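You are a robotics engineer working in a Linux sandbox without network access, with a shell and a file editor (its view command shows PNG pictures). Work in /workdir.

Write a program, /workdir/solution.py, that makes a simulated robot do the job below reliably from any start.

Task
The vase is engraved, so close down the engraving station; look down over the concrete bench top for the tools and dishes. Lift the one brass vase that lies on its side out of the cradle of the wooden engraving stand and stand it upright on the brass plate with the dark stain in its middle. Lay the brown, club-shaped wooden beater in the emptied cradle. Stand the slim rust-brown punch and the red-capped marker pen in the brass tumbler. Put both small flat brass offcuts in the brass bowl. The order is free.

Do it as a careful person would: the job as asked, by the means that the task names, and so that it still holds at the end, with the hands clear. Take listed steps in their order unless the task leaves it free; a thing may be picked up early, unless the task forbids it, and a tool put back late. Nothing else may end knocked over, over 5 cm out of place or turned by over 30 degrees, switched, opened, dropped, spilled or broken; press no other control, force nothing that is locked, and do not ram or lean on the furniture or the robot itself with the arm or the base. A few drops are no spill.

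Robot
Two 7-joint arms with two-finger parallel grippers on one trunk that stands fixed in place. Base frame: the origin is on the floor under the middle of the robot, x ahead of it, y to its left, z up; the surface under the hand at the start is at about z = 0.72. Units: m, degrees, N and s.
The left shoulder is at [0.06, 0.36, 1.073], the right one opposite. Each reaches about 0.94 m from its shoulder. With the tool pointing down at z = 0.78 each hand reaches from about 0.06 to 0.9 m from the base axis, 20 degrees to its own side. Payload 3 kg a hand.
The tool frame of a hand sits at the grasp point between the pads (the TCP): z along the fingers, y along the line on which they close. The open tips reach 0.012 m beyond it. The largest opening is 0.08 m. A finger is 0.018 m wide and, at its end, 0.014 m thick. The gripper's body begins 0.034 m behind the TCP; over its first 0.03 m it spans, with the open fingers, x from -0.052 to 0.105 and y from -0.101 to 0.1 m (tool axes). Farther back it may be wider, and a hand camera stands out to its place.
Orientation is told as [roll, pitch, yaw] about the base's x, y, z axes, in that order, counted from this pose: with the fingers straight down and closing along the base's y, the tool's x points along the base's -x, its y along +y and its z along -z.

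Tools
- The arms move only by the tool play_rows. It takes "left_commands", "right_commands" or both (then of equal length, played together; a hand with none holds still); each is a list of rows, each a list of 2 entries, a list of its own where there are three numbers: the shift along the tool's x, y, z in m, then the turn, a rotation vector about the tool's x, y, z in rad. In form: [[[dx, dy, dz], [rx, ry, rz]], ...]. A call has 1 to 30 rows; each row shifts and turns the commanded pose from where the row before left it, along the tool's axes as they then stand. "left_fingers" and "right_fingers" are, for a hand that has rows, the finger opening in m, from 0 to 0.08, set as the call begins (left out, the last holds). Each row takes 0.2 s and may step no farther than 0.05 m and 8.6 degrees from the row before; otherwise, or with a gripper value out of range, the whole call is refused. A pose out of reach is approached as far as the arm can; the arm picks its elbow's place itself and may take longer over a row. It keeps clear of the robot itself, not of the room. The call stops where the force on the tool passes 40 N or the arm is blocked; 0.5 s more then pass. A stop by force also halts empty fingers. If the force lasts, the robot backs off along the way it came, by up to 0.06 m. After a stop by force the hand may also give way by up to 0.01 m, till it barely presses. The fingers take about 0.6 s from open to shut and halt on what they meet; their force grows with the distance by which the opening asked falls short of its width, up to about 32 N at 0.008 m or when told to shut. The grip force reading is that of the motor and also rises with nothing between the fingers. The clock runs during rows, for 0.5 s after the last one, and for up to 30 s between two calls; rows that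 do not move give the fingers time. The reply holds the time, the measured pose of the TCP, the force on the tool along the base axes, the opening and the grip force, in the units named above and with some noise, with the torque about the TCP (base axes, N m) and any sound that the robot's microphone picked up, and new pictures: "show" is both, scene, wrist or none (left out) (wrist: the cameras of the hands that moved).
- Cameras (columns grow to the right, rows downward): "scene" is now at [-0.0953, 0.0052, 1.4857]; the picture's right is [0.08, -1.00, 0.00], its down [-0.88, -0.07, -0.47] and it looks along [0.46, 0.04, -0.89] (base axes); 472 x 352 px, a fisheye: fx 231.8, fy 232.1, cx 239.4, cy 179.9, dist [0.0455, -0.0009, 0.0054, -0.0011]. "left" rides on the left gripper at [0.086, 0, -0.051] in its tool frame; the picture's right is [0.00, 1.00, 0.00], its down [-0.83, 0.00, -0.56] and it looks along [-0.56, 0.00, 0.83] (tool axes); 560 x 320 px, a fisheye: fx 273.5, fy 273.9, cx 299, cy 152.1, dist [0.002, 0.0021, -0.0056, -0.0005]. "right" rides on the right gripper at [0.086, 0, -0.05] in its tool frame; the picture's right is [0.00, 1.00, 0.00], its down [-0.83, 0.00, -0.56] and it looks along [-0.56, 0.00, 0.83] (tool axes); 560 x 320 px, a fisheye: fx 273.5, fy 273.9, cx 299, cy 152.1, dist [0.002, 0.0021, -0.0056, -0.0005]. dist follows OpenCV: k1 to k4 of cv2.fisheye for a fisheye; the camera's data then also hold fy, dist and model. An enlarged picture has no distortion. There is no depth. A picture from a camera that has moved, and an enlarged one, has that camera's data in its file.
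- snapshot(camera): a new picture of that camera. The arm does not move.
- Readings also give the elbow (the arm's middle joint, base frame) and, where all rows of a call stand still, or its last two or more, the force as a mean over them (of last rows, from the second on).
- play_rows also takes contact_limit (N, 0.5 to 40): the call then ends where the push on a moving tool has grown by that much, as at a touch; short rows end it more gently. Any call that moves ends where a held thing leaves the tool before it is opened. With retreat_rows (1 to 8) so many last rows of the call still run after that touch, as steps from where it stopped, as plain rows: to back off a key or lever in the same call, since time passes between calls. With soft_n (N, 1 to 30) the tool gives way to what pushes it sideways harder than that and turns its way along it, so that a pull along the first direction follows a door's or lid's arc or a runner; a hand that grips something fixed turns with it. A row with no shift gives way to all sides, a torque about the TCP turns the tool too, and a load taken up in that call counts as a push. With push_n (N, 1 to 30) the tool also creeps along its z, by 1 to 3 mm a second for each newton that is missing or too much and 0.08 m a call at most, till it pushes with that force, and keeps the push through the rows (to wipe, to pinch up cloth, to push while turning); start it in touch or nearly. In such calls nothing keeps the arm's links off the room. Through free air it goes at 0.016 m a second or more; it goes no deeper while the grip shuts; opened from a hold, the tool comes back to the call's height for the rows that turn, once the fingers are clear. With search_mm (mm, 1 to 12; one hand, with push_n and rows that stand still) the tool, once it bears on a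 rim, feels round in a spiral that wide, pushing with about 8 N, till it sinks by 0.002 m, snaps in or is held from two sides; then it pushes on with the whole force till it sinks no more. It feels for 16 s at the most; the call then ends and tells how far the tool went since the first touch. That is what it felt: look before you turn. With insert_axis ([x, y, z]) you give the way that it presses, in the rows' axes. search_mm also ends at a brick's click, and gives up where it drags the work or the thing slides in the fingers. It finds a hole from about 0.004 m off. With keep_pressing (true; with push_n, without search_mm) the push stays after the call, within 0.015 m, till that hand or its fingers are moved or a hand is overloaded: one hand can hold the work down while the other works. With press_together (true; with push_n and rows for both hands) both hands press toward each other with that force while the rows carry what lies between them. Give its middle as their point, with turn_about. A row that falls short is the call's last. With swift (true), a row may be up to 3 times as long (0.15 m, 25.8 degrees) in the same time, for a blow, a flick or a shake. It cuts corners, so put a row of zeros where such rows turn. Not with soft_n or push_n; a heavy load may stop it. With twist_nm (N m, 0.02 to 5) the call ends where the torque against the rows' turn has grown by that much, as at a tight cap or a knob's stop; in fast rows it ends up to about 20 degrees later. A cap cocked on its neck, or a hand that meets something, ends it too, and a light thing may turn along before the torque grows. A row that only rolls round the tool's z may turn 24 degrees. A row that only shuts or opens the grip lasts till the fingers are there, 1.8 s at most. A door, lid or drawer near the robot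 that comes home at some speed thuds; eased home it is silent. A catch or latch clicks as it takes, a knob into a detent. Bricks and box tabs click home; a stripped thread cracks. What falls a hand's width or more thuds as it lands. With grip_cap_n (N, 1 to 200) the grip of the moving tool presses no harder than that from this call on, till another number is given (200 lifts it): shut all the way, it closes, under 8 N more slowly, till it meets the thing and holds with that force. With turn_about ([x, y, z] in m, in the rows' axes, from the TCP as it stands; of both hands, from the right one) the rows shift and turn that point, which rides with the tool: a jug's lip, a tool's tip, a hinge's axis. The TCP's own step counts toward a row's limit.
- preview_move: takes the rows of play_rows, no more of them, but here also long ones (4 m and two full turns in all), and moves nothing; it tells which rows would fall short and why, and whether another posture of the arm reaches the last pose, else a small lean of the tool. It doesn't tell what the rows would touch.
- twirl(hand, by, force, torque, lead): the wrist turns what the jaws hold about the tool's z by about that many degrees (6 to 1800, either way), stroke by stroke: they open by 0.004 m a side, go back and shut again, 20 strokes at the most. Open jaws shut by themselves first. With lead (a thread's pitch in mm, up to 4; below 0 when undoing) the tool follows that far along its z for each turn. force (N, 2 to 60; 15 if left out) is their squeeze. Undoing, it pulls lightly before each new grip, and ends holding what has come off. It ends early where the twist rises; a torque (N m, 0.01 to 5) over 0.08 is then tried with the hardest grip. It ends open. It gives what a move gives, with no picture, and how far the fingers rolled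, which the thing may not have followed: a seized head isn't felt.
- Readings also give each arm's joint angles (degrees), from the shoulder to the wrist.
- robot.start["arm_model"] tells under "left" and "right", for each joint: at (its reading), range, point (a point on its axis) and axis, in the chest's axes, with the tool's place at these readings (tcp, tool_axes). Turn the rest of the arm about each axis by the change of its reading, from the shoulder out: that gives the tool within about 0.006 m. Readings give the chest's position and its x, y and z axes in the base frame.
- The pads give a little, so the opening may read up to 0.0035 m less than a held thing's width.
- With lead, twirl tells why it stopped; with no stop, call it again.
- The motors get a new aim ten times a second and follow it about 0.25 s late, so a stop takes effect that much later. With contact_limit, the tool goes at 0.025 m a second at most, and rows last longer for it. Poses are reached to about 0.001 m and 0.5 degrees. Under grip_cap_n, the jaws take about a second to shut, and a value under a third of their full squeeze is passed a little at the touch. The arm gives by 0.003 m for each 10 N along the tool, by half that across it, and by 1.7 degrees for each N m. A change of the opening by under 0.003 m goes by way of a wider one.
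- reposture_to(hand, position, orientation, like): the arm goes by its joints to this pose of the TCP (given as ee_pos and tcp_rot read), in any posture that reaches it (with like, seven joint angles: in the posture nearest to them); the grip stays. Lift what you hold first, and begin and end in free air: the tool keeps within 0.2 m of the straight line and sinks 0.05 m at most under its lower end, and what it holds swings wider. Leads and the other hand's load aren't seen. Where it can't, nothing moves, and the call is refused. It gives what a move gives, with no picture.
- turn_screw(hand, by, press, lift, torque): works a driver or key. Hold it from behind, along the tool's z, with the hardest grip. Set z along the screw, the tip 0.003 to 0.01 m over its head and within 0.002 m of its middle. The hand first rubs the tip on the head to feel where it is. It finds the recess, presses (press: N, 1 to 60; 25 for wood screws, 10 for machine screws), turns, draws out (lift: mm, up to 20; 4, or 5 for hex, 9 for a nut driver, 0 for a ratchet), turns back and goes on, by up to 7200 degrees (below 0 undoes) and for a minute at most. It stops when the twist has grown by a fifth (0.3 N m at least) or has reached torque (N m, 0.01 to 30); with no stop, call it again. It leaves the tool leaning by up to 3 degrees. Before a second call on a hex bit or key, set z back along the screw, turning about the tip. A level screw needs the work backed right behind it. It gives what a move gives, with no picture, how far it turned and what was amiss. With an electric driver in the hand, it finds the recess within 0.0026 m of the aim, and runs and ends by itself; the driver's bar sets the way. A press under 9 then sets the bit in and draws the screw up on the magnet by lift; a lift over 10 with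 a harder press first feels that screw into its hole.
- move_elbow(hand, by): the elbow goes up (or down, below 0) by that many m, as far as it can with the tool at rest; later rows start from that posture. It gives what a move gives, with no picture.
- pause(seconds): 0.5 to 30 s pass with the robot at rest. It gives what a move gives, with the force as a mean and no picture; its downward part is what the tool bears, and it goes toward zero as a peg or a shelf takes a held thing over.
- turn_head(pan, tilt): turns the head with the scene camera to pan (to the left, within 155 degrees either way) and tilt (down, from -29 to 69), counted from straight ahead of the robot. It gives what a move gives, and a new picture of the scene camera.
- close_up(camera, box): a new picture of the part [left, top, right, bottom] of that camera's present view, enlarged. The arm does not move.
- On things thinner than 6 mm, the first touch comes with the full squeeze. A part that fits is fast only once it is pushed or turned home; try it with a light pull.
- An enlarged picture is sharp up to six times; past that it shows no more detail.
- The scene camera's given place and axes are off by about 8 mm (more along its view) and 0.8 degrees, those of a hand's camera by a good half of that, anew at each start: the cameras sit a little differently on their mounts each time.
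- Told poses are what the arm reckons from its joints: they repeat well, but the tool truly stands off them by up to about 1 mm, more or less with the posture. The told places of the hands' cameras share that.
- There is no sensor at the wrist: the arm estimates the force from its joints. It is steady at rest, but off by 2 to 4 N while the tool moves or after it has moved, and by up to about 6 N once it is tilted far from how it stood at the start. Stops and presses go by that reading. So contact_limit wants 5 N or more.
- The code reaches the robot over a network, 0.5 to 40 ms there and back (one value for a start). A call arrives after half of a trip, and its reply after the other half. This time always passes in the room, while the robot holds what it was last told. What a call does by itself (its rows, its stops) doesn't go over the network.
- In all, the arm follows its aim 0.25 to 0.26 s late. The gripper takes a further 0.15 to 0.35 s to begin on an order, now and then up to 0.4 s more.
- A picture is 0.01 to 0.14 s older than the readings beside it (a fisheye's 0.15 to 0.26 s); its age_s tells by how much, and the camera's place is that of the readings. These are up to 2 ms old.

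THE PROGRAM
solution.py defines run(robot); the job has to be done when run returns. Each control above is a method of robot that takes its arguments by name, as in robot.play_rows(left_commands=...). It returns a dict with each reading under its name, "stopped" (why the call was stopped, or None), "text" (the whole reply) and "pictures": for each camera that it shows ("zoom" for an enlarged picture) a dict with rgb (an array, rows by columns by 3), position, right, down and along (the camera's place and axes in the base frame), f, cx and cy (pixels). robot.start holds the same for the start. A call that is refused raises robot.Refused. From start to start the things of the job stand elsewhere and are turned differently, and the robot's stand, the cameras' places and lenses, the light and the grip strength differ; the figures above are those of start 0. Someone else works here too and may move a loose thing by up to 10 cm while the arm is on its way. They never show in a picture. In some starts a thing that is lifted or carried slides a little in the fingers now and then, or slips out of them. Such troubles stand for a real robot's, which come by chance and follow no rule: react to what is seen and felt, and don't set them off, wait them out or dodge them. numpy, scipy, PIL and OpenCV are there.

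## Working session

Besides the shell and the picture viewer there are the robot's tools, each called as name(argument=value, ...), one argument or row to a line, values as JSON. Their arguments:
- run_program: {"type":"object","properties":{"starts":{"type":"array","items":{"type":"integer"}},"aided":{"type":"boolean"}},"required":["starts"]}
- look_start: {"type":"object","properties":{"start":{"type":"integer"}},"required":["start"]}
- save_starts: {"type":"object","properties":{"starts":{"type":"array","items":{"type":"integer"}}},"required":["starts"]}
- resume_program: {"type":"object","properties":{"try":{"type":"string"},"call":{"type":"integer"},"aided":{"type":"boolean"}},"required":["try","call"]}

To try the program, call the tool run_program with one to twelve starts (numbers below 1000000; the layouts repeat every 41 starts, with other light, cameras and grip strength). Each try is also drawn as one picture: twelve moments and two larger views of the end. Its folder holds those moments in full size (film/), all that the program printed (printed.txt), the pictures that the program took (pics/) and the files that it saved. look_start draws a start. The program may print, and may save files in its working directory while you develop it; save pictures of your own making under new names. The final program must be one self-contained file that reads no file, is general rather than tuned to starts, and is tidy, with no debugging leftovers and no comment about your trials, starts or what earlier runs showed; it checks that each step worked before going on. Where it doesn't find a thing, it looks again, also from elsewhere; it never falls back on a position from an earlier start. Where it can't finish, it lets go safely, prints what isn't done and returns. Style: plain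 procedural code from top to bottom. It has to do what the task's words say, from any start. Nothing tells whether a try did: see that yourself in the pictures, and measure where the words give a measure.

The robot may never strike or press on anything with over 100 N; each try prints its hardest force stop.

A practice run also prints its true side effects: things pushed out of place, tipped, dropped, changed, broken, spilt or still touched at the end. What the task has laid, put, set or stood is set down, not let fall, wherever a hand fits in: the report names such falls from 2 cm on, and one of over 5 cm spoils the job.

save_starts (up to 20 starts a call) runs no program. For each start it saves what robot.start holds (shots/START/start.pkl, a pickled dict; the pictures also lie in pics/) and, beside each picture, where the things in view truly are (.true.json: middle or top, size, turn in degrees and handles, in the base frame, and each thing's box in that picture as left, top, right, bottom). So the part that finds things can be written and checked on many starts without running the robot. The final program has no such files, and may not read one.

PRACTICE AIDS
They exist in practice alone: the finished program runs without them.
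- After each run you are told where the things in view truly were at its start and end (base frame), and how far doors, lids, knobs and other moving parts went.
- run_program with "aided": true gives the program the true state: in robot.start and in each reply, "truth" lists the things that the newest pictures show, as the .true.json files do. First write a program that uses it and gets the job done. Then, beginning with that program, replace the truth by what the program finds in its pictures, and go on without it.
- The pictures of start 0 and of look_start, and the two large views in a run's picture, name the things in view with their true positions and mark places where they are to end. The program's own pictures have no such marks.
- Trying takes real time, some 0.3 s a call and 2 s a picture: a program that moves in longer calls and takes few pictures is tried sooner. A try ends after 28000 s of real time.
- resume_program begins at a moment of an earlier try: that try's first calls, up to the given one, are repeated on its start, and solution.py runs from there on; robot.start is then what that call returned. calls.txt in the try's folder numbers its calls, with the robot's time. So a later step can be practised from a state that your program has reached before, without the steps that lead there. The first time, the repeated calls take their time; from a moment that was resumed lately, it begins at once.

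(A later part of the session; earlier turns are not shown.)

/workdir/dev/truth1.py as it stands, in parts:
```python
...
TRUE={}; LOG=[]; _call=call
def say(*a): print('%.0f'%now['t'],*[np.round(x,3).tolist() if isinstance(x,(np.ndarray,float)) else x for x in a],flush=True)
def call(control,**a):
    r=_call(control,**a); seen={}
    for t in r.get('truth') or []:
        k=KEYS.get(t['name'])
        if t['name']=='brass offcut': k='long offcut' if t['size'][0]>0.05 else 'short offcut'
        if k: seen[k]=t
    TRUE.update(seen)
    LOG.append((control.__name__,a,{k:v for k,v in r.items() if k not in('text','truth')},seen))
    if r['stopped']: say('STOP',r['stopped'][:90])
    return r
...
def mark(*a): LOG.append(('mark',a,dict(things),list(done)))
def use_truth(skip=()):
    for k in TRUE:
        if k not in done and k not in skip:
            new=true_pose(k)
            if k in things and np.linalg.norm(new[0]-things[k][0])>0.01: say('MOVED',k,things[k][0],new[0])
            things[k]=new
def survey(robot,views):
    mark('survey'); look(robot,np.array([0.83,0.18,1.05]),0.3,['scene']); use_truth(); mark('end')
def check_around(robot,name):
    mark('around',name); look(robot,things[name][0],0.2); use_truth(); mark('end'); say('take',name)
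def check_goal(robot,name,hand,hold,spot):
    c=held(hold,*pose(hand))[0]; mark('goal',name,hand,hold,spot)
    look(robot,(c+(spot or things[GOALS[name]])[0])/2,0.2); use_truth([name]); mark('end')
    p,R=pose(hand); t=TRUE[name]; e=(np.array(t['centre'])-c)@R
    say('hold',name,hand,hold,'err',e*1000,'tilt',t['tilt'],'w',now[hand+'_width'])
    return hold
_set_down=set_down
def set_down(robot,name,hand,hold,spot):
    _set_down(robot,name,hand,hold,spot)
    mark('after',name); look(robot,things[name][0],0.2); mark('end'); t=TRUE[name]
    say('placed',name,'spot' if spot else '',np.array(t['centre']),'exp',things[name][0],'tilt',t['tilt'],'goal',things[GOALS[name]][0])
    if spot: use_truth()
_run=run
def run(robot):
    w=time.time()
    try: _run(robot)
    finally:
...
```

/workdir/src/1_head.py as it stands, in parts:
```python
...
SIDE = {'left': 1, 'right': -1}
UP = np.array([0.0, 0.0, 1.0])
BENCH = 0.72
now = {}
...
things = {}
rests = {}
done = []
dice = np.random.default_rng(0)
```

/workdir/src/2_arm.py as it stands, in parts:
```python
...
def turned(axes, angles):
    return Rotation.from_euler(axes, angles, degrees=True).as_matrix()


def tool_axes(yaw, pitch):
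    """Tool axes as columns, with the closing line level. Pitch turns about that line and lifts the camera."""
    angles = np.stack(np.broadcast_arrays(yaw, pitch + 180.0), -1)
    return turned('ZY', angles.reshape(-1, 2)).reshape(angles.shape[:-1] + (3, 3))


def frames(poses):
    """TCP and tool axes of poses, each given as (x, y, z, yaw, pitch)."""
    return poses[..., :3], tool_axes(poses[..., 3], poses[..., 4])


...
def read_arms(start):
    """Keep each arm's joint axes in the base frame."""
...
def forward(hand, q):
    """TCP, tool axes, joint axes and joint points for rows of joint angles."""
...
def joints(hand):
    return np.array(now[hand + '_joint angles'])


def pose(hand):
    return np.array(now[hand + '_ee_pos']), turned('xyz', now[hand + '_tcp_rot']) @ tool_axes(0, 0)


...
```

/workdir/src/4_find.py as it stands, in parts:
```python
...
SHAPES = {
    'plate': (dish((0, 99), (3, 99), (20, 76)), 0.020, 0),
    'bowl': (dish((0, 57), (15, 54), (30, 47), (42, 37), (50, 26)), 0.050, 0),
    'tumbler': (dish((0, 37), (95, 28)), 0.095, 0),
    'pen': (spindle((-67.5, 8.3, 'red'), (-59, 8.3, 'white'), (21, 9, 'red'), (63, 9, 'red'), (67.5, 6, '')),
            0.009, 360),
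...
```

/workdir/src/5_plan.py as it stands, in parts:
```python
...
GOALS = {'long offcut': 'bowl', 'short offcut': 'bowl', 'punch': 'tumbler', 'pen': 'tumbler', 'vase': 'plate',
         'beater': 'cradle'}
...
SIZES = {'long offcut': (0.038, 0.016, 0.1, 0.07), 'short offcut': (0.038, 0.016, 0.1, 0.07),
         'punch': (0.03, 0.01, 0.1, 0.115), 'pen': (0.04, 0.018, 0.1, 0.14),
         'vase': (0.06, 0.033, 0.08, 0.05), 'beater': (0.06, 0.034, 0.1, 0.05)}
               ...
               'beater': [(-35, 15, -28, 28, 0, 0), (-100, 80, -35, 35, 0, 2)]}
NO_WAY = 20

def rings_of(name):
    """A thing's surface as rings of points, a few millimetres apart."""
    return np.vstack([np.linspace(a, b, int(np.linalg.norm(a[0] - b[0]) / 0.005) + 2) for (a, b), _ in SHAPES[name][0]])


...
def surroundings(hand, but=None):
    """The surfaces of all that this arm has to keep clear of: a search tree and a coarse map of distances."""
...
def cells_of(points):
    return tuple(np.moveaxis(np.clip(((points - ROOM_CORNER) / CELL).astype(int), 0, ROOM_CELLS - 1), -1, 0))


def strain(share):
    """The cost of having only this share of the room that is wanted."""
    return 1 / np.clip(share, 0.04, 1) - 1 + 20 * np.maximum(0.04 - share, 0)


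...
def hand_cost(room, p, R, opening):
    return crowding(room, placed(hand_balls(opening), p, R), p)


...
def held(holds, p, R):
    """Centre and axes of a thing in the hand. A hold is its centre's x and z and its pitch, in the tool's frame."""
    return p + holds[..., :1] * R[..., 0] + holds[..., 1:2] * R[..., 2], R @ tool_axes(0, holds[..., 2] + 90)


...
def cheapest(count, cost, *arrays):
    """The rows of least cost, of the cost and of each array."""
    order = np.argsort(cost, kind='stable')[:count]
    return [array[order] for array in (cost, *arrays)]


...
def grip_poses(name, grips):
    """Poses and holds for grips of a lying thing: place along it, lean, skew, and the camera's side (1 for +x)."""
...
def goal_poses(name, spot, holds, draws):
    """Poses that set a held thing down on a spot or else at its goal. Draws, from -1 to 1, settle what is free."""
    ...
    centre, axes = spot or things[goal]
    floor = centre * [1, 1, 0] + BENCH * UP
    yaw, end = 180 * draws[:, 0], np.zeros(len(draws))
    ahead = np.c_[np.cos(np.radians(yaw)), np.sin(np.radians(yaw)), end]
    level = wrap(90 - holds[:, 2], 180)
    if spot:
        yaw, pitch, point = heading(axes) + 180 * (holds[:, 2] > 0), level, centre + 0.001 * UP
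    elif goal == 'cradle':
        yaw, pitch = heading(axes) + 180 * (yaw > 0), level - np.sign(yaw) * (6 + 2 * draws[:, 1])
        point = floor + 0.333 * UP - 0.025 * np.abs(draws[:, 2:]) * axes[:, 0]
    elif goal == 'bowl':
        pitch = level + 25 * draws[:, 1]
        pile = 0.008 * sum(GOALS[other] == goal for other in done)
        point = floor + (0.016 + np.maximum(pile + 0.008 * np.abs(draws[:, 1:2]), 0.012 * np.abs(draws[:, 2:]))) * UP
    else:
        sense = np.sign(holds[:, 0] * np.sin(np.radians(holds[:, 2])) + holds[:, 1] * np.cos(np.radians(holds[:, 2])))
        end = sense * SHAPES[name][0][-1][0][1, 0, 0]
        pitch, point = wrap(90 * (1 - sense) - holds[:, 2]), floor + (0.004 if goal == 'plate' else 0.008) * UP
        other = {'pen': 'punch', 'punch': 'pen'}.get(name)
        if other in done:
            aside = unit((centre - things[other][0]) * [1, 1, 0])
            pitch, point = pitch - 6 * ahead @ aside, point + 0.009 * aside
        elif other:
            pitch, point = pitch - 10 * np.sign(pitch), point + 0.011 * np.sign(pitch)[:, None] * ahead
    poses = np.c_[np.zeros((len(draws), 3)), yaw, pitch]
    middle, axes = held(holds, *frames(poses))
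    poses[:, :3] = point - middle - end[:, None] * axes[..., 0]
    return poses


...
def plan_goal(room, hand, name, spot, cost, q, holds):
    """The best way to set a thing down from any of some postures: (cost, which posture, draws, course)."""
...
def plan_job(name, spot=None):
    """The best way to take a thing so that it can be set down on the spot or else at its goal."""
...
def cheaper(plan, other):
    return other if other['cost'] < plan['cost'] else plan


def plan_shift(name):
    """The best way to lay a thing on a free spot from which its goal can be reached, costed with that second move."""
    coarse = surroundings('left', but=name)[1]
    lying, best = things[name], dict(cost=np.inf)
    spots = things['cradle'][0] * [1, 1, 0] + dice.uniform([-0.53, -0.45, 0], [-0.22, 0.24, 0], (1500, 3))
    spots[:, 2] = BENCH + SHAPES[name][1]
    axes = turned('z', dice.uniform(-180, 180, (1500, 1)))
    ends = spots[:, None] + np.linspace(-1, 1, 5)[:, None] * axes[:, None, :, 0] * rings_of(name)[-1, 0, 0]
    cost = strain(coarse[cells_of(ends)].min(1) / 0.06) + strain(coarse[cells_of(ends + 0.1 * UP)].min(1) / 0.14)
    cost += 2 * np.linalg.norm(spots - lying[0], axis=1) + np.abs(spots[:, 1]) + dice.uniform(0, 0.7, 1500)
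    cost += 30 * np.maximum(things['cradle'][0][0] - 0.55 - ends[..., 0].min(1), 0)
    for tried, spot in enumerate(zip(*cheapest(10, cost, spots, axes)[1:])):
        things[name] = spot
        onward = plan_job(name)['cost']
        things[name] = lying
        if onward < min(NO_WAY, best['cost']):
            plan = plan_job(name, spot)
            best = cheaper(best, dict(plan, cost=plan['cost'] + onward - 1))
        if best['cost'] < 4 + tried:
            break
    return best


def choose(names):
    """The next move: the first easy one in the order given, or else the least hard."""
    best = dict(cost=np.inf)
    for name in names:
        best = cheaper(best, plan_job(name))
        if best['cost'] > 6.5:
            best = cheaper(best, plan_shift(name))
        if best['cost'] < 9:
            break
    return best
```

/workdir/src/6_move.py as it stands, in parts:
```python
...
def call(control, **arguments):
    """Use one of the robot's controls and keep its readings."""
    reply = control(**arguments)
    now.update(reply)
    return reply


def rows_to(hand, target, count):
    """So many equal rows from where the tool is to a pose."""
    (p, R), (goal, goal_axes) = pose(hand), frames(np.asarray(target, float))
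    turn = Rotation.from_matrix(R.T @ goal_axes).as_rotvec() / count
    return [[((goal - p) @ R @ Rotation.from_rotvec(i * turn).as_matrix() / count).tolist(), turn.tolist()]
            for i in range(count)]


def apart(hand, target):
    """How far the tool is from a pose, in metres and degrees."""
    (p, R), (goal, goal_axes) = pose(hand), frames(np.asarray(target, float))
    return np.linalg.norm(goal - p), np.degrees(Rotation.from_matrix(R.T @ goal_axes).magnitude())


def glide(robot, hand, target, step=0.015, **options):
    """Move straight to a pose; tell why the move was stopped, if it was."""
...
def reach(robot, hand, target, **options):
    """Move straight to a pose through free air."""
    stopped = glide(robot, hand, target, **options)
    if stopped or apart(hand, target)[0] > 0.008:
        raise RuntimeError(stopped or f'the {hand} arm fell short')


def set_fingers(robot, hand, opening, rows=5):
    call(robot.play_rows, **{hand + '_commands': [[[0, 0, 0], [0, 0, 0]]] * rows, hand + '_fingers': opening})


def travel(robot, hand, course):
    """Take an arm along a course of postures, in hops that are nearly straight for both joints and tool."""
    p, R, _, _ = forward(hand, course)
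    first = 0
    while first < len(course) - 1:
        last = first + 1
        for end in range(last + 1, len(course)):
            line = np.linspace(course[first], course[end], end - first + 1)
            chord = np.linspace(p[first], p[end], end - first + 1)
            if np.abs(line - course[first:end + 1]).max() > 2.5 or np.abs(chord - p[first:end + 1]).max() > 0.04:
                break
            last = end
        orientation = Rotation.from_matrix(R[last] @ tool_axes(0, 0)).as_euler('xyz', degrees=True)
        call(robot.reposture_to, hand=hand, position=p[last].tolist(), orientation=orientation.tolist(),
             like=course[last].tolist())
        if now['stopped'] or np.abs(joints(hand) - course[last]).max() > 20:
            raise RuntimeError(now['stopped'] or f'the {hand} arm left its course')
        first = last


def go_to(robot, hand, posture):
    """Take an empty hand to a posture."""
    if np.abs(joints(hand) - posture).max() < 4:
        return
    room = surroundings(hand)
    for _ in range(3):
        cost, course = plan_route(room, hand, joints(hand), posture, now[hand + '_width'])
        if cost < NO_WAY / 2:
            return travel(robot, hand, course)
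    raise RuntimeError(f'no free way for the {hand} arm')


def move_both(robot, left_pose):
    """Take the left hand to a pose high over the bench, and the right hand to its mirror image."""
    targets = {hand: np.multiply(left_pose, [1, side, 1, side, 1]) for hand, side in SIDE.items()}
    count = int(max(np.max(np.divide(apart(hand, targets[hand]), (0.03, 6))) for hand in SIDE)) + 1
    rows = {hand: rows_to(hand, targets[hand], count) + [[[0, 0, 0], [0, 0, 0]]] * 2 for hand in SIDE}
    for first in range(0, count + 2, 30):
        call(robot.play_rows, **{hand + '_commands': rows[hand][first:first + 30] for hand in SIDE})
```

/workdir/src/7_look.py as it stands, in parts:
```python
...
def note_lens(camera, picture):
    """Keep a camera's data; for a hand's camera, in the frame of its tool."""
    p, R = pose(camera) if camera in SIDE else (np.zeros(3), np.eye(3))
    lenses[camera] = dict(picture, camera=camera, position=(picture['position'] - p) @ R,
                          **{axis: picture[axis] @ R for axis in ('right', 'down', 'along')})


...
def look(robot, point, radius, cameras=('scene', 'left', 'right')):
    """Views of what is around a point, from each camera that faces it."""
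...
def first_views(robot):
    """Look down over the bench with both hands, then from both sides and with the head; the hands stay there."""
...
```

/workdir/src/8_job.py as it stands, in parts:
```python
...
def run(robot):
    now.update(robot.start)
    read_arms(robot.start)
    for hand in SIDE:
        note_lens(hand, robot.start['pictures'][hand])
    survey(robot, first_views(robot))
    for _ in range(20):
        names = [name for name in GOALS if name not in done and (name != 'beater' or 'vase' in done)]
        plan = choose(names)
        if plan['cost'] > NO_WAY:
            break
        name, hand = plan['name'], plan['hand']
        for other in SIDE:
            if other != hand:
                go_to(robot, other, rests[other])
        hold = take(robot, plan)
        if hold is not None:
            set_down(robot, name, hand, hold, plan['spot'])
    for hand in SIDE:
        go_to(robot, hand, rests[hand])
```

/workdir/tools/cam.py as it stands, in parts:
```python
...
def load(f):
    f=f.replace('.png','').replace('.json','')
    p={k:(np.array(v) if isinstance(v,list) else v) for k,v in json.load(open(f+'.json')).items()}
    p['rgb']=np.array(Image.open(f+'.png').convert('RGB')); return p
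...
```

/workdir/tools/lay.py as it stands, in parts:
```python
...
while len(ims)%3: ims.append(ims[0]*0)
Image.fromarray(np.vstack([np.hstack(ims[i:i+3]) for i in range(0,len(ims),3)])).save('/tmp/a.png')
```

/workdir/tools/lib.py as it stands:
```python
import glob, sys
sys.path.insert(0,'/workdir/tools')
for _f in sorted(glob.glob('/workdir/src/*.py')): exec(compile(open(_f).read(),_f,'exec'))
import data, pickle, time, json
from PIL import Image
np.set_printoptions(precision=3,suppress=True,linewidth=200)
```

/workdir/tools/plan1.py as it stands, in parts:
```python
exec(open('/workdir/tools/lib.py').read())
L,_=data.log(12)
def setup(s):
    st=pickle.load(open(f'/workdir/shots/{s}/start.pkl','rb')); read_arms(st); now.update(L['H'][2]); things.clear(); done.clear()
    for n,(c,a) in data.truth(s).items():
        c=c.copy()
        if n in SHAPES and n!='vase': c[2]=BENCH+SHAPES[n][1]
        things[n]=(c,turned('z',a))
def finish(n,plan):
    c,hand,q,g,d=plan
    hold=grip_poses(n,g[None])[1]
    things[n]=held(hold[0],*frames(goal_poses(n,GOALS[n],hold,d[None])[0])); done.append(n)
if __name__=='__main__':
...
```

run_program(
  starts=[2,0],
  aided=true,
)

```text
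start 2: the program ran to its end; ended at 257 s after 188 calls; force stops 0; side effects: none; picture: runs/012_start2/film.png
truly, at the start (base frame, m): unfinished brass vase middle [0.777, 0.111, 1.067], turned -77.0 degrees; tarnished brass plate middle [0.546, -0.15, 0.73], turned -95.0 degrees; wooden beater middle [0.43, 0.29, 0.736], turned 0.0 degrees; stand cradle top [0.777, 0.11, 1.03], turned -77.0 degrees; marker pen middle [0.268, 0.191, 0.729], turned -48.0 degrees; brass tumbler middle [0.463, 0.062, 0.768], turned -146.0 degrees; engraving stand middle [0.782, 0.107, 0.889], turned -90.0 degrees; engraving punch middle [0.291, 0.058, 0.724], turned -91.0 degrees; brass offcut middle [0.306, -0.181, 0.724], turned -69.0 degrees; brass bowl middle [0.305, -0.346, 0.745], turned -157.0 degrees; brass offcut middle [0.361, -0.481, 0.724], turned 81.0 degrees; rail nut middle [0.734, 0.03, 1.019], turned to 0.0 degrees (shut 0.0, open 1440.0)
truly, at the end (base frame, m): unfinished brass vase middle [0.535, -0.139, 0.875], turned -122.0 degrees; tarnished brass plate middle [0.546, -0.15, 0.73], turned -95.0 degrees; wooden beater middle [0.773, 0.108, 1.061], turned 13.0 degrees; stand cradle top [0.777, 0.11, 1.03], turned -77.0 degrees; marker pen middle [0.462, 0.052, 0.791], turned -14.0 degrees; brass tumbler middle [0.463, 0.062, 0.768], turned -146.0 degrees; engraving stand middle [0.782, 0.107, 0.889], turned -90.0 degrees; engraving punch middle [0.469, 0.066, 0.775], turned 168.0 degrees; brass offcut middle [0.302, -0.347, 0.74], turned -168.0 degrees; brass bowl middle [0.305, -0.346, 0.745], turned -157.0 degrees; brass offcut middle [0.304, -0.346, 0.732], turned -171.0 degrees; finished brass vase middle [0.437, 0.631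, 0.878], turned -65.0 degrees
truly, parts that move: rail nut turns from 0 (shut) to 1440 (open) degrees: 0 at the start, 0 to 0 on the way, 0 at the end; washer slides from 0 (shut) to 6 (open) mm: -0 at the start, -0 to -0 on the way, 0 at the end; rail nut turns from 0 (shut) to 1440 (open) degrees: 0 at the start, 0 to 0 on the way, 0 at the end; rail nut turns from 0 (shut) to 1440 (open) degrees: 0 at the start, 0 to 0 on the way, 0 at the end
17 take long offcut
32 hold long offcut right [0.0, 0.012, 58.41] err [-0.64, 0.164, 1.78] tilt 1 w 0.015
44 placed long offcut  [0.303, -0.347, 0.732] exp [0.305, -0.345, 0.733] tilt 6 goal [0.305, -0.346, 0.77]
52 take short offcut
66 hold short offcut right [0.001, 0.013, 57.116] err [2.572, -0.168, 3.949] tilt 6 w 0.015
79 placed short offcut  [0.302, -0.347, 0.74] exp [0.306, -0.346, 0.733] tilt 2 goal [0.305, -0.346, 0.77]
92 take punch
109 hold punch right [-0.041, 0.023, -73.374] err [-0.446, 0.619, -0.476] tilt 10 w 0.009
119 STOP stopped in row 18 (right hand): the force on the tool changed by as much as was asked; the
124 placed punch  [0.468, 0.06, 0.775] exp [0.463, 0.063, 0.781] tilt 29 goal [0.463, 0.062, 0.815]
133 take pen
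151 hold pen right [-0.05, 0.021, 106.296] err [-0.384, 0.632, 0.693] tilt 91 w 0.019
162 STOP stopped in row 19 (right hand): the force on the tool changed by as much as was asked; the
167 placed pen  [0.462, 0.052, 0.791] exp [0.461, 0.054, 0.792] tilt 90 goal [0.463, 0.062, 0.815]
177 take vase
196 hold vase right [0.035, 0.023, 62.0] err [2.788, 0.386, 7.635] tilt 4 w 0.031
202 STOP stopped in row 6 (right hand): the force on the tool changed by as much as was asked; the 
207 placed vase  [0.535, -0.139, 0.875] exp [0.545, -0.151, 0.883] tilt 0 goal [0.546, -0.15, 0.74]
223 take beater
241 hold beater right [0.02, 0.014, 63.203] err [-1.06, -0.458, 0.856] tilt 6 w 0.037
246 STOP stopped in row 4 (right hand): the force on the tool changed by as much as was asked; the 
251 placed beater  [0.773, 0.108, 1.061] exp [0.77, 0.108, 1.067] tilt 12 goal [0.777, 0.11, 1.03]
257 real 511.959 ['long offcut', 'short offcut', 'punch', 'pen', 'vase', 'beater']

start 0: the program crashed; ended at 139 s after 104 calls; force stops 0; side effects: punch is still touched; picture: runs/012_start0/film.png
truly, at the start (base frame, m): unfinished brass vase middle [0.827, 0.16, 1.067], turned -77.0 degrees; tarnished brass plate middle [0.475, -0.037, 0.73], turned 80.0 degrees; wooden beater middle [0.48, 0.34, 0.736], turned 0.0 degrees; stand cradle top [0.827, 0.16, 1.03], turned -77.0 degrees; marker pen middle [0.329, 0.256, 0.729], turned 152.0 degrees; brass tumbler middle [0.456, 0.202, 0.768], turned 91.0 degrees; engraving stand middle [0.832, 0.157, 0.889], turned -90.0 degrees; engraving punch middle [0.341, 0.107, 0.724], turned -91.0 degrees; brass offcut middle [0.329, -0.059, 0.724], turned 61.0 degrees; brass bowl middle [0.302, -0.323, 0.745], turned -10.0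 degrees; brass offcut middle [0.477, -0.228, 0.724], turned 175.0 degrees; rail nut middle [0.784, 0.08, 1.019], turned to 0.0 degrees (shut 0.0, open 1440.0)
truly, at the end (base frame, m): unfinished brass vase middle [0.827, 0.16, 1.067], turned -77.0 degrees; tarnished brass plate middle [0.475, -0.037, 0.73], turned 80.0 degrees; wooden beater middle [0.48, 0.34, 0.736], turned 0.0 degrees; stand cradle top [0.827, 0.16, 1.03], turned -77.0 degrees; marker pen middle [0.329, 0.256, 0.729], turned 152.0 degrees; brass tumbler middle [0.456, 0.202, 0.768], turned 91.0 degrees; engraving stand middle [0.832, 0.157, 0.889], turned -90.0 degrees; engraving punch middle [0.298, 0.087, 0.824], turned 59.0 degrees; brass offcut middle [0.299, -0.322, 0.74], turned 75.0 degrees; brass bowl middle [0.302, -0.323, 0.745], turned -10.0 degrees; brass offcut middle [0.303, -0.323, 0.732], turned -180.0 degrees; crumpled grey film middle [0.309, 0.448, 0.726], its own corners [[0.266, 0.526, 0.72], [0.271, 0.367, 0.724], [0.362, 0.394, 0.722], [0.341, 0.51, 0.731]], 100% lying open
truly, parts that move: rail nut turns from 0 (shut) to 1440 (open) degrees: 0 at the start, 0 to 0 on the way, 0 at the end; washer slides from 0 (shut) to 6 (open) mm: -0 at the start, -0 to -0 on the way, -0 at the end; rail nut turns from 0 (shut) to 1440 (open) degrees: 0 at the start, 0 to 0 on the way, 0 at the end; rail nut turns from 0 (shut) to 1440 (open) degrees: 0 at the start, 0 to 0 on the way, 0 at the end
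20 take long offcut
36 hold long offcut left [-0.005, 0.008, -87.678] err [0.768, 0.209, 1.748] tilt 0 w 0.015
48 placed long offcut  [0.302, -0.323, 0.732] exp [0.302, -0.323, 0.733] tilt 1 goal [0.302, -0.323, 0.77]
54 take short offcut
68 hold short offcut left [-0.006, 0.007, 84.183] err [-0.345, -1.008, 2.414] tilt 13 w 0.015
80 placed short offcut  [0.299, -0.322, 0.74] exp [0.302, -0.323, 0.733] tilt 1 goal [0.302, -0.323, 0.77]
90 take punch
105 hold punch left [-0.015, 0.006, 73.021] err [-1.331, -0.446, 0.052] tilt 90 w 0.008
114 STOP stopped in row 14 (left hand): the force on the tool changed by as much as was asked; the 
118 placed punch spot [0.299, 0.086, 0.724] exp [0.3, 0.087, 0.725] tilt 89 goal [0.456, 0.202, 0.815]
128 take punch
138 real 286.19 ['long offcut', 'short offcut']
Traceback (most recent call last):
  File "solution.py", line 1042, in run
    try: _run(robot)
         ~~~~^^^^^^^
  File "solution.py", line 991, in run
    set_down(robot, name, hand, hold, plan['spot'])
    ~~~~~~~~^^^^^^^^^^^^^^^^^^^^^^^^^^^^^^^^^^^^^^^
  File "solution.py", line 1035, in set_down
    _set_down(robot,name,hand,hold,spot)
    ~~~~~~~~~^^^^^^^^^^^^^^^^^^^^^^^^^^^
  File "solution.py", line 954, in set_down
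    target, hold = bring(robot, name, hand, hold, spot)
                   ~~~~~^^^^^^^^^^^^^^^^^^^^^^^^^^^^^^^
  File "solution.py", line 942, in bring
    travel(robot, hand, course)
    ~~~~~~^^^^^^^^^^^^^^^^^^^^^
  File "solution.py", line 826, in travel
    call(robot.reposture_to, hand=hand, position=p[last].tolist(), orientation=orientation.tolist(),
    ~~~~^^^^^^^^^^^^^^^^^^^^^^^^^^^^^^^^^^^^^^^^^^^^^^^^^^^^^^^^^^^^^^^^^^^^^^^^^^^^^^^^^^^^^^^^^^^^
  File "solution.py", line 1002, in call
    r=_call(control,**a); seen={}
  File "solution.py", line 773, in call
    reply = control(**arguments)
Refused: it found no way there; nothing moved
```

```bash
cd /workdir
ls runs/012_start2/film runs/012_start2/pics | head -80 | tr '\n' ' '; tail -5 runs/012_start0/calls.txt | cut -c1-400; python3 - <<'E'
import pickle,numpy as np
st,L=pickle.load(open('/workdir/runs/012_start0/log.pkl','rb'))
for e in L[-4:]:
    if e[0]!='mark': print(e[0],str(e[1])[:150],e[2]['left_joint angles'],e[2]['right_joint angles'],e[2]['left_ee_pos'],e[2]['right_ee_pos'])
E
```

```text
runs/012_start2/film: 00_0s.png 01_15s.png 02_36s.png 03_56s.png 04_74s.png 05_91s.png 06_114s.png 07_134s.png 08_162s.png 09_192s.png 10_227s.png 11_257s.png  runs/012_start2/pics: 000_left.json 000_left.png 000_right.json 000_right.png 000_scene.json 000_scene.png 002_zoom.json 002_zoom.png 003_zoom.json 003_zoom.png 006_zoom.json 006_zoom.png 007_zoom.json 007_zoom.png 008_scene.json 008_scene.png 009_zoom.json 009_zoom.png 011_zoom.json 011_zoom.png 017_zoom.json 017_zoom.png 018_zoom.json 018_zoom.png 019_right.json 019_right.png 030_zoom.json 030_zoom.png 031_zoom.json 031_zoom.png 032_right.json 032_right.png 041_zoom.json 041_zoom.png 042_zoom.json 042_zoom.png 043_right.json 043_right.png 048_zoom.json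 048_zoom.png 049_zoom.json 049_zoom.png 050_right.json 050_right.png 061_zoom.json 061_zoom.png 062_zoom.json 062_zoom.png 063_right.json 063_right.png 073_zoom.json 073_zoom.png 074_zoom.json 074_zoom.png 075_right.json 075_right.png 084_zoom.json 084_zoom.png 085_zoom.json 085_zoom.png 086_right.json 086_right.png 097_zoom.json 097_zoom.png 098_zoom.json 99 132.2 s play_rows
100 133.3 s play_rows
101 135.4 s play_rows
102 136.5 s play_rows
103 138.2 s play_rows
call {'left_commands': [[[0.0011815628465403187, -2.5456021905888587e-05, 0.0026947230963381354], [0.0021237379394298994, 0.0004613084494862673, -0.0005434 [19.7, 33.1, 30.8, 137.0, -45.2, 41.4, -173.9] [14.8, -45.7, -38.7, 121.5, -23.6, 96.5, -89.1] [0.3035, 0.0398, 0.7348] [0.3295, -0.6197, 1.2486]
call {'left_commands': [[[0, 0, 0], [0, 0, 0]], [[0, 0, 0], [0, 0, 0]], [[0, 0, 0], [0, 0, 0]], [[0, 0, 0], [0, 0, 0]], [[0, 0, 0], [0, 0, 0]], [[0, 0, 0], [19.7, 33.2, 30.8, 137.0, -45.2, 41.3, -173.9] [14.8, -45.7, -38.7, 121.5, -23.6, 96.5, -89.1] [0.3034, 0.0394, 0.7348] [0.3295, -0.6197, 1.2486]
call {'left_commands': [[[-0.0020836514265706253, -0.00017286844746791785, -0.004483302269322494], [-0.0005817764107978195, -0.0001223684580694792, 1.06786 [18.2, 30.7, 32.5, 138.2, -43.3, 42.2, -175.4] [14.8, -45.7, -38.7, 121.5, -23.6, 96.5, -89.1] [0.3043, 0.0414, 0.7493] [0.3295, -0.6197, 1.2486]
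call {'left_commands': [[[-0.004841527345990142, 7.817304832895455e-05, -0.0133651075695791], [-0.00029088820539890974, -6.11842290347396e-05, 5.3393325861 [10.4, 15.7, 43.5, 142.2, -28.1, 48.5, -186.5] [14.8, -45.7, -38.7, 121.5, -23.6, 96.5, -89.1] [0.3035, 0.0404, 0.834] [0.3297, -0.6197, 1.2485]
```

```bash
cd /workdir; cat > tools/pics.py <<'E'
"""pics.py rundir i0 i1 [size] [cols] | pics.py rundir mark[:name] : montage of logged pictures"""
import pickle,sys,numpy as np,cv2
from PIL import Image
st,L=pickle.load(open(sys.argv[1]+'/log.pkl','rb')); ims=[]; cur=None; S=int(sys.argv[3]) if len(sys.argv)>3 else 420; C=int(sys.argv[4]) if len(sys.argv)>4 else 3
want=[w.split(':') for w in sys.argv[2].split(',')]
for i,e in enumerate(L):
    if e[0]=='mark': cur=e[1]; continue
    if cur and any(cur[0]==w[0] and (len(w)<2 or (len(cur)>1 and cur[1]==w[1])) for w in want):
        for p in (e[2].get('pictures') or {}).values():
            im=p['rgb']; f=S/im.shape[0] if im.shape[0]==im.shape[1] else S*1.0/im.shape[0]
            im=cv2.resize(im,None,fx=f,fy=f,interpolation=cv2.INTER_AREA if f<1 else cv2.INTER_CUBIC)
            cv2.putText(im,'%d %s'%(i,' '.join(str(x) for x in cur[:2])),(4,16),0,.5,(255,255,0),1); ims.append(im)
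rows=[np.hstack(ims[i:i+C]) for i in range(0,len(ims),C)]; W=max(r.shape[1] for r in rows)
Image.fromarray(np.vstack([cv2.copyMakeBorder(r,0,0,0,W-r.shape[1],0) for r in rows])).save('/tmp/a.png')
E
python3 tools/pics.py runs/012_start2 after:punch,after:pen,after:vase,after:beater 400
```

```text
(no output)
```

View /tmp/a.png

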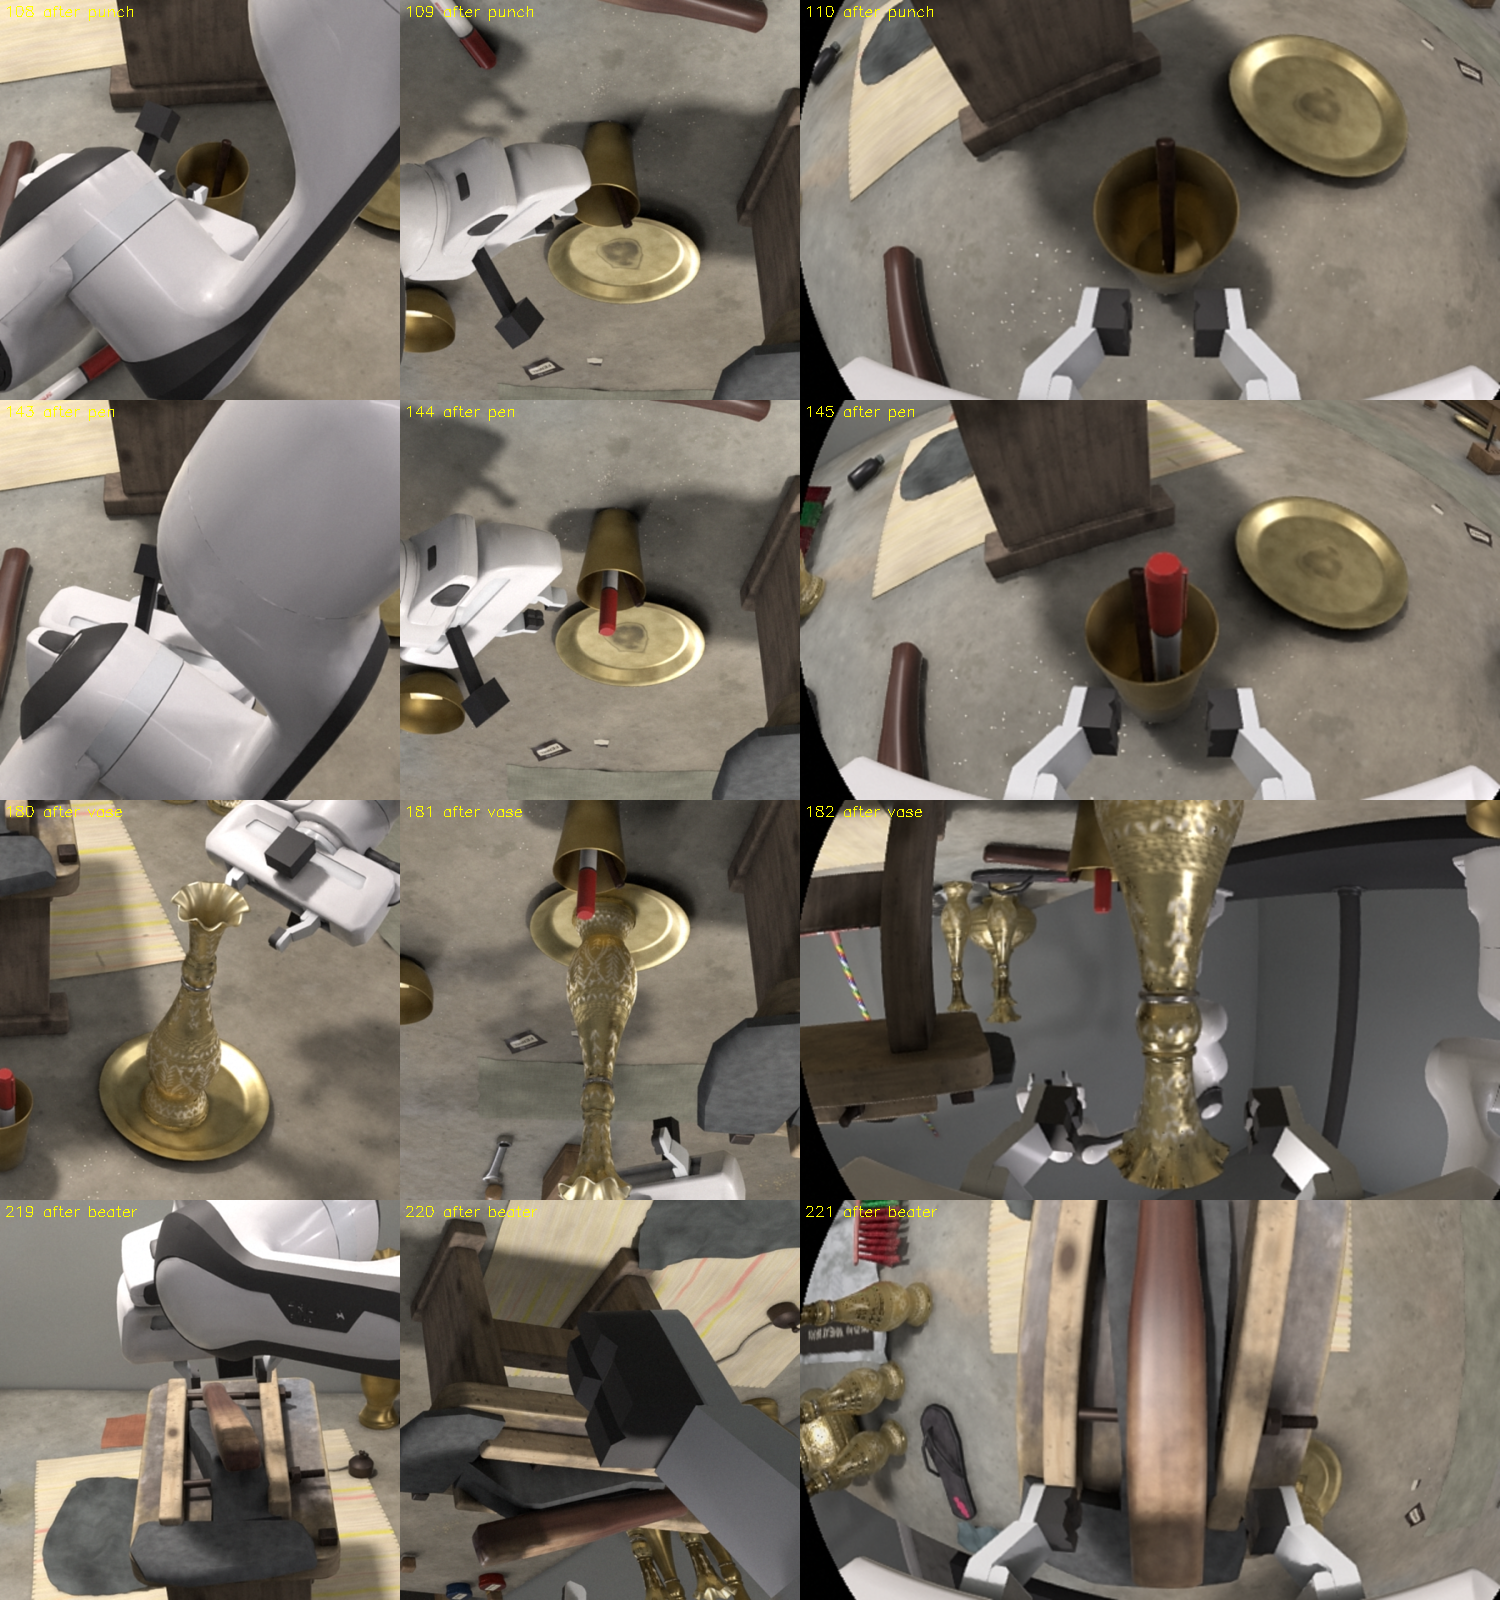

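```bash
cd /workdir; python3 - <<'E'
s=open('src/5_plan.py').read()
s=s.replace("pitch, point = pitch - 10 * np.sign(pitch), point + 0.011 * np.sign(pitch)[:, None] * ahead","pitch, point = pitch - 13 * np.sign(pitch), point - 0.004 * np.sign(pitch)[:, None] * ahead")
s=s.replace("pitch, point = pitch - 6 * ahead @ aside, point + 0.009 * aside","pitch, point = pitch + 7 * ahead @ aside, point + 0.012 * aside")
s=s.replace("level - np.sign(yaw) * (6 + 2 * draws[:, 1])","level - np.sign(yaw) * (8 + 3 * draws[:, 1])").replace("floor + 0.333 * UP","floor + 0.342 * UP")
a=s.index('def plan_shift'); b=s.index('def choose')
s=s[:a]+'''def free_spots(name):
    """Some places on the bench, near a thing and clear of all else, where it could lie."""
    coarse = surroundings('left', but=name)[1]
    places = things['cradle'][0] * [1, 1, 0] + dice.uniform([-0.53, -0.45, 0], [-0.22, 0.24, 0], (1500, 3))
    places[:, 2] = BENCH + SHAPES[name][1]
    axes = turned('z', dice.uniform(-180, 180, (1500, 1)))
    ends = places[:, None] + np.linspace(-1, 1, 5)[:, None] * axes[:, None, :, 0] * rings_of(name)[-1, 0, 0]
    cost = strain(coarse[cells_of(ends)].min(1) / 0.06) + strain(coarse[cells_of(ends + 0.1 * UP)].min(1) / 0.14)
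    cost += 2 * np.linalg.norm(places - things[name][0], axis=1) + np.abs(places[:, 1]) + dice.uniform(0, 0.7, 1500)
    cost += 30 * np.maximum(things['cradle'][0][0] - 0.55 - ends[..., 0].min(1), 0)
    return list(zip(*cheapest(10, cost, places, axes)[1:]))


def plan_shift(name):
    """The best way to lay a thing on a free spot from which its goal can be reached, costed with that second move."""
    lying, best = things[name], dict(cost=np.inf)
    for tried, spot in enumerate(free_spots(name)):
        things[name] = spot
        onward = plan_job(name)['cost']
        things[name] = lying
        if onward < min(NO_WAY, best['cost']):
            plan = plan_job(name, spot)
            best = cheaper(best, dict(plan, cost=plan['cost'] + onward - 1))
        if best['cost'] < 4 + tried:
            break
    return best


'''+s[b:]
open('src/5_plan.py','w').write(s)

s=open('src/6_move.py').read()
a=s.index('def travel'); b=s.index('def go_to')
s=s[:a]+'''def travel(robot, hand, course):
    """Take an arm along a course of postures, in hops that are nearly straight for both joints and tool."""
    p, R, _, _ = forward(hand, course)
    first, most = 0, len(course)
    while first < len(course) - 1:
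        last = first + 1
        for end in range(first + 2, min(first + most + 1, len(course))):
            line = np.linspace(course[first], course[end], end - first + 1)
            chord = np.linspace(p[first], p[end], end - first + 1)
            if np.abs(line - course[first:end + 1]).max() > 2.5 or np.abs(chord - p[first:end + 1]).max() > 0.04:
                break
            last = end
        orientation = Rotation.from_matrix(R[last] @ tool_axes(0, 0)).as_euler('xyz', degrees=True)
        try:
            call(robot.reposture_to, hand=hand, position=p[last].tolist(), orientation=orientation.tolist(),
                 like=course[last].tolist())
        except robot.Refused:
            if last - first > 2:
                most = (last - first) // 2
                continue
            reach(robot, hand, (p[last], R[last]))
        if now['stopped'] or np.abs(joints(hand) - course[last]).max() > 20:
            raise RuntimeError(now['stopped'] or f'the {hand} arm left its course')
        first = last


'''+s[b:]
s=s.replace("(p, R), (goal, goal_axes) = pose(hand), frames(np.asarray(target, float))","(p, R), (goal, goal_axes) = pose(hand), target")
s=s.replace("from where the tool is to a pose.","from where the tool is to a target, which is a place and axes.")
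s=s.replace("targets = {hand: np.multiply(left_pose, [1, side, 1, side, 1])","targets = {hand: frames(np.multiply(left_pose, [1, side, 1, side, 1]))")
s=s.replace('''def rows_to(''','''def over(target, height):
    return target[0] + height * UP, target[1]


def behind(target, distance):
    return target[0] - distance * target[1][:, 2], target[1]


def rows_to(''')
open('src/6_move.py','w').write(s)
E
cat > src/8_job.py <<'E'


# ------------------------------------------------------------------- the job

def gripped(name, hand):
    width = SIZES[name][1]
    return 0.5 * width < now[hand + '_width'] < width + 0.01 and now[hand + '_grip_force'] > 5


def check_grip(name, hand):
    if not gripped(name, hand):
        raise RuntimeError(f'the {name} is not in the fingers')


def take(robot, plan):
    """Look at a thing from close by, grip it and lift it. Give its hold, or None if the plan no longer fits."""
    name, hand = plan['name'], plan['hand']
    opening, _, rise, _ = SIZES[name]
    cost = hand_cost(surroundings(hand, but=name), *frames(grip_poses(name, plan['grip'][None])[0][0]), opening)
    set_fingers(robot, hand, opening, rows=1)
    go_to(robot, hand, plan['posture'])
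    check_around(robot, name)
    poses, holds = grip_poses(name, plan['grip'][None])
    target = frames(poses[0])
    way, turn = apart(hand, over(target, rise))
    if way > 0.02 or turn > 12 or hand_cost(surroundings(hand, but=name), *target, opening) > 2 * cost + 2:
        return None
    reach(robot, hand, over(target, rise * 0.8))
    if not glide(robot, hand, over(target, 0.008), contact_limit=8):
        glide(robot, hand, target, step=0.003, contact_limit=8)
    if apart(hand, target)[0] > 0.006:
        raise RuntimeError(f'the hand did not get down to the {name}')
    set_fingers(robot, hand, 0, rows=6)
    check_grip(name, hand)
    reach(robot, hand, over(target, 0.015), step=0.005)
    reach(robot, hand, over(target, rise))
    check_grip(name, hand)
    return holds[0] - [0, 0, VASE_SAG * (name == 'vase')]


def let_go(robot, name, hand):
    """Open the fingers just enough, and draw back along them."""
    width = SIZES[name][1]
    set_fingers(robot, hand, width + (0.024 if width > 0.03 else 0.011))
    reach(robot, hand, behind(pose(hand), 0.07), step=0.01)


def set_down(robot, name, hand, hold, spot):
    """Carry a thing over its goal, look at both, lower it till it touches and let go. Tell whether that was done.

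    The hold is kept up to date in place."""
    _, width, _, drop = SIZES[name]
    room = surroundings(hand, but=name)
    cost, _, draws, course = plan_goal(room, hand, name, spot, np.zeros(1), joints(hand)[None], hold[None])
    if cost > NO_WAY:
        return False
    travel(robot, hand, course)
    check_grip(name, hand)
    hold[:] = check_goal(robot, name, hand, hold, spot)
    target = frames(goal_poses(name, spot, hold[None], draws[None])[0])
    way, turn = apart(hand, over(target, drop))
    if way > 0.03 or turn > 15 or hand_cost(surroundings(hand, but=name), *target, width + 0.014) > NO_WAY:
        return False
    reach(robot, hand, over(target, drop))
    in_bowl = GOALS[name] == 'bowl' and not spot
    if not glide(robot, hand, over(target, 0.012), contact_limit=6):
        glide(robot, hand, over(target, 0 if in_bowl else -0.015), step=0.0012, contact_limit=5)
    check_grip(name, hand)
    if pose(hand)[0][2] > target[0][2] + 0.02:
        reach(robot, hand, over(target, drop))
        return False
    things[name] = held(hold, *pose(hand))
    if in_bowl:
        things[name][0][2] = BENCH + 0.013
    if not spot:
        done.append(name)
    let_go(robot, name, hand)
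    return True


def carry_out(robot, plan):
    """Make one move. A thing that cannot be brought to its goal is laid on a free spot."""
    name, hand = plan['name'], plan['hand']
    for other in SIDE:
        if other != hand:
            go_to(robot, other, rests[other])
    hold = take(robot, plan)
    if hold is None:
        return
    for attempt in range(9):
        try:
            if set_down(robot, name, hand, hold, plan['spot'] if attempt < 5 else free_spots(name)[attempt]):
                return
        except RuntimeError as trouble:
            check_grip(name, hand)
            print(trouble)
    raise RuntimeError(f'there is no way to set the {name} down')


def withdraw(robot, name, hand):
    """After a mishap: lower what is still held till it rests, open the fingers and get clear."""
    if gripped(name, hand):
        p, R = pose(hand)
        glide(robot, hand, (np.array([p[0], p[1], BENCH]), R), contact_limit=6)
    set_fingers(robot, hand, SIZES[name][0])
    glide(robot, hand, behind(pose(hand), 0.05), contact_limit=10)
    glide(robot, hand, over(pose(hand), np.clip(BENCH + 0.2 - pose(hand)[0][2], 0.01, 0.1)), contact_limit=10)
    if name not in done:
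        del things[name]


def run(robot):
    now.update(robot.start)
    read_arms(robot.start)
    for hand in SIDE:
        note_lens(hand, robot.start['pictures'][hand])
    survey(robot, first_views(robot))
    for _ in range(25):
        names = [name for name in GOALS if name not in done and (name != 'beater' or 'vase' in done)]
        plan = choose([name for name in names if name in things])
        if plan['cost'] > NO_WAY:
            break
        try:
            carry_out(robot, plan)
        except RuntimeError as trouble:
            print(trouble)
            withdraw(robot, plan['name'], plan['hand'])
            go_to(robot, plan['hand'], rests[plan['hand']])
            survey_again(robot)
    for hand in SIDE:
        go_to(robot, hand, rests[hand])
    survey_again(robot)
E
sed -i 's/^NO_WAY = 20/VASE_SAG = 3\nNO_WAY = 20/' src/5_plan.py
python3 - <<'E'
s=open('/workdir/dev/truth1.py').read()
s=s.replace("    r=_call(control,**a); seen={}","""    try: r=_call(control,**a)
    except Exception as e:
        if 'like' in a: say('REFUSED',str(e),a['hand'],joints(a['hand']).round(),np.round(a['like']),pose(a['hand'])[0],np.array(a['position']))
        raise
    seen={}""")
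s=s.replace("if r['stopped']: say('STOP',r['stopped'][:90])","if r['stopped'] and 'as much as was asked' not in r['stopped']: say('STOP',r['stopped'][:120])")
a=s.index("_set_down=set_down"); b=s.index("_run=run")
s=s[:a]+'''_set_down=set_down
def set_down(robot,name,hand,hold,spot):
    if not _set_down(robot,name,hand,hold,spot): say('again',name); return False
    mark('after',name); look(robot,things[name][0],0.2); mark('end'); t=TRUE[name]
    say('placed',name,'spot' if spot else '','d',((np.array(t['centre'])-things[name][0])*1000).round(),'tilt',t['tilt'])
    if spot: use_truth()
    return True
def survey_again(robot):
    mark('again'); TRUE.clear(); look(robot,np.array([0.55,0,0.75]),0.42); use_truth(); mark('end')
'''+s[b:]
s=s.replace("; say('take',name)","").replace("say('hold',name,hand,hold,'err',e*1000,","say('hold',name,hand,'err',(e*1000).round(),")
open('/workdir/dev/truth1.py','w').write(s)
E
python3 - <<'E'
import numpy as np,sys
sys.argv=['x','[]']
exec(open('/workdir/tools/plan1.py').read().split("if __name__")[0])
import pickle
st,L=pickle.load(open('/workdir/runs/012_start2/log.pkl','rb'))
# sign of the vase sag: where is the true centre for hold pitch +-3
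for i,e in enumerate(L):
    if e[0]=='mark' and e[1][:2]==('goal','vase'):
        hold=e[1][3]; now.update(L[i+1][2]); p,R=pose('right'); t=[x[3]['vase'] for x in L[i+1:i+5] if x[0]!='mark' and 'vase' in x[3]][0]
        print(hold,(np.array(t['centre'])-p)@R,t)
        for d in (-4,0,4):
            a=np.radians(hold[2]+d); print(d,0.042*np.sin(a),0.042*np.cos(a))
E
```

```text
[ 0.035  0.023 62.   ] [0.038 0.    0.031] {'name': 'unfinished brass vase', 'centre': [0.543, -0.146, 0.919], 'size': [0.082, 0.082, 0.302], 'yaw': -122.0, 'tilt': 4, 'foot_top_z': [0.766, 1.073]}
-4 0.03561802003856989 0.022256609097794606
0 0.03708379890007493 0.019717805637007417
4 0.03836890922098924 0.01708293900918361
```

```bash
cd /workdir; sed -i 's/^VASE_SAG = 3/VASE_SAG = np.array([0.003, 0.007, -3.5])/' src/5_plan.py; sed -i "s/return holds\[0\] - \[0, 0, VASE_SAG \* (name == 'vase')\]/return holds[0] + VASE_SAG * (name == 'vase')/" src/8_job.py; cat src/*.py dev/truth1.py > solution.py; python3 -m py_compile solution.py
```

```text
(no output)
```

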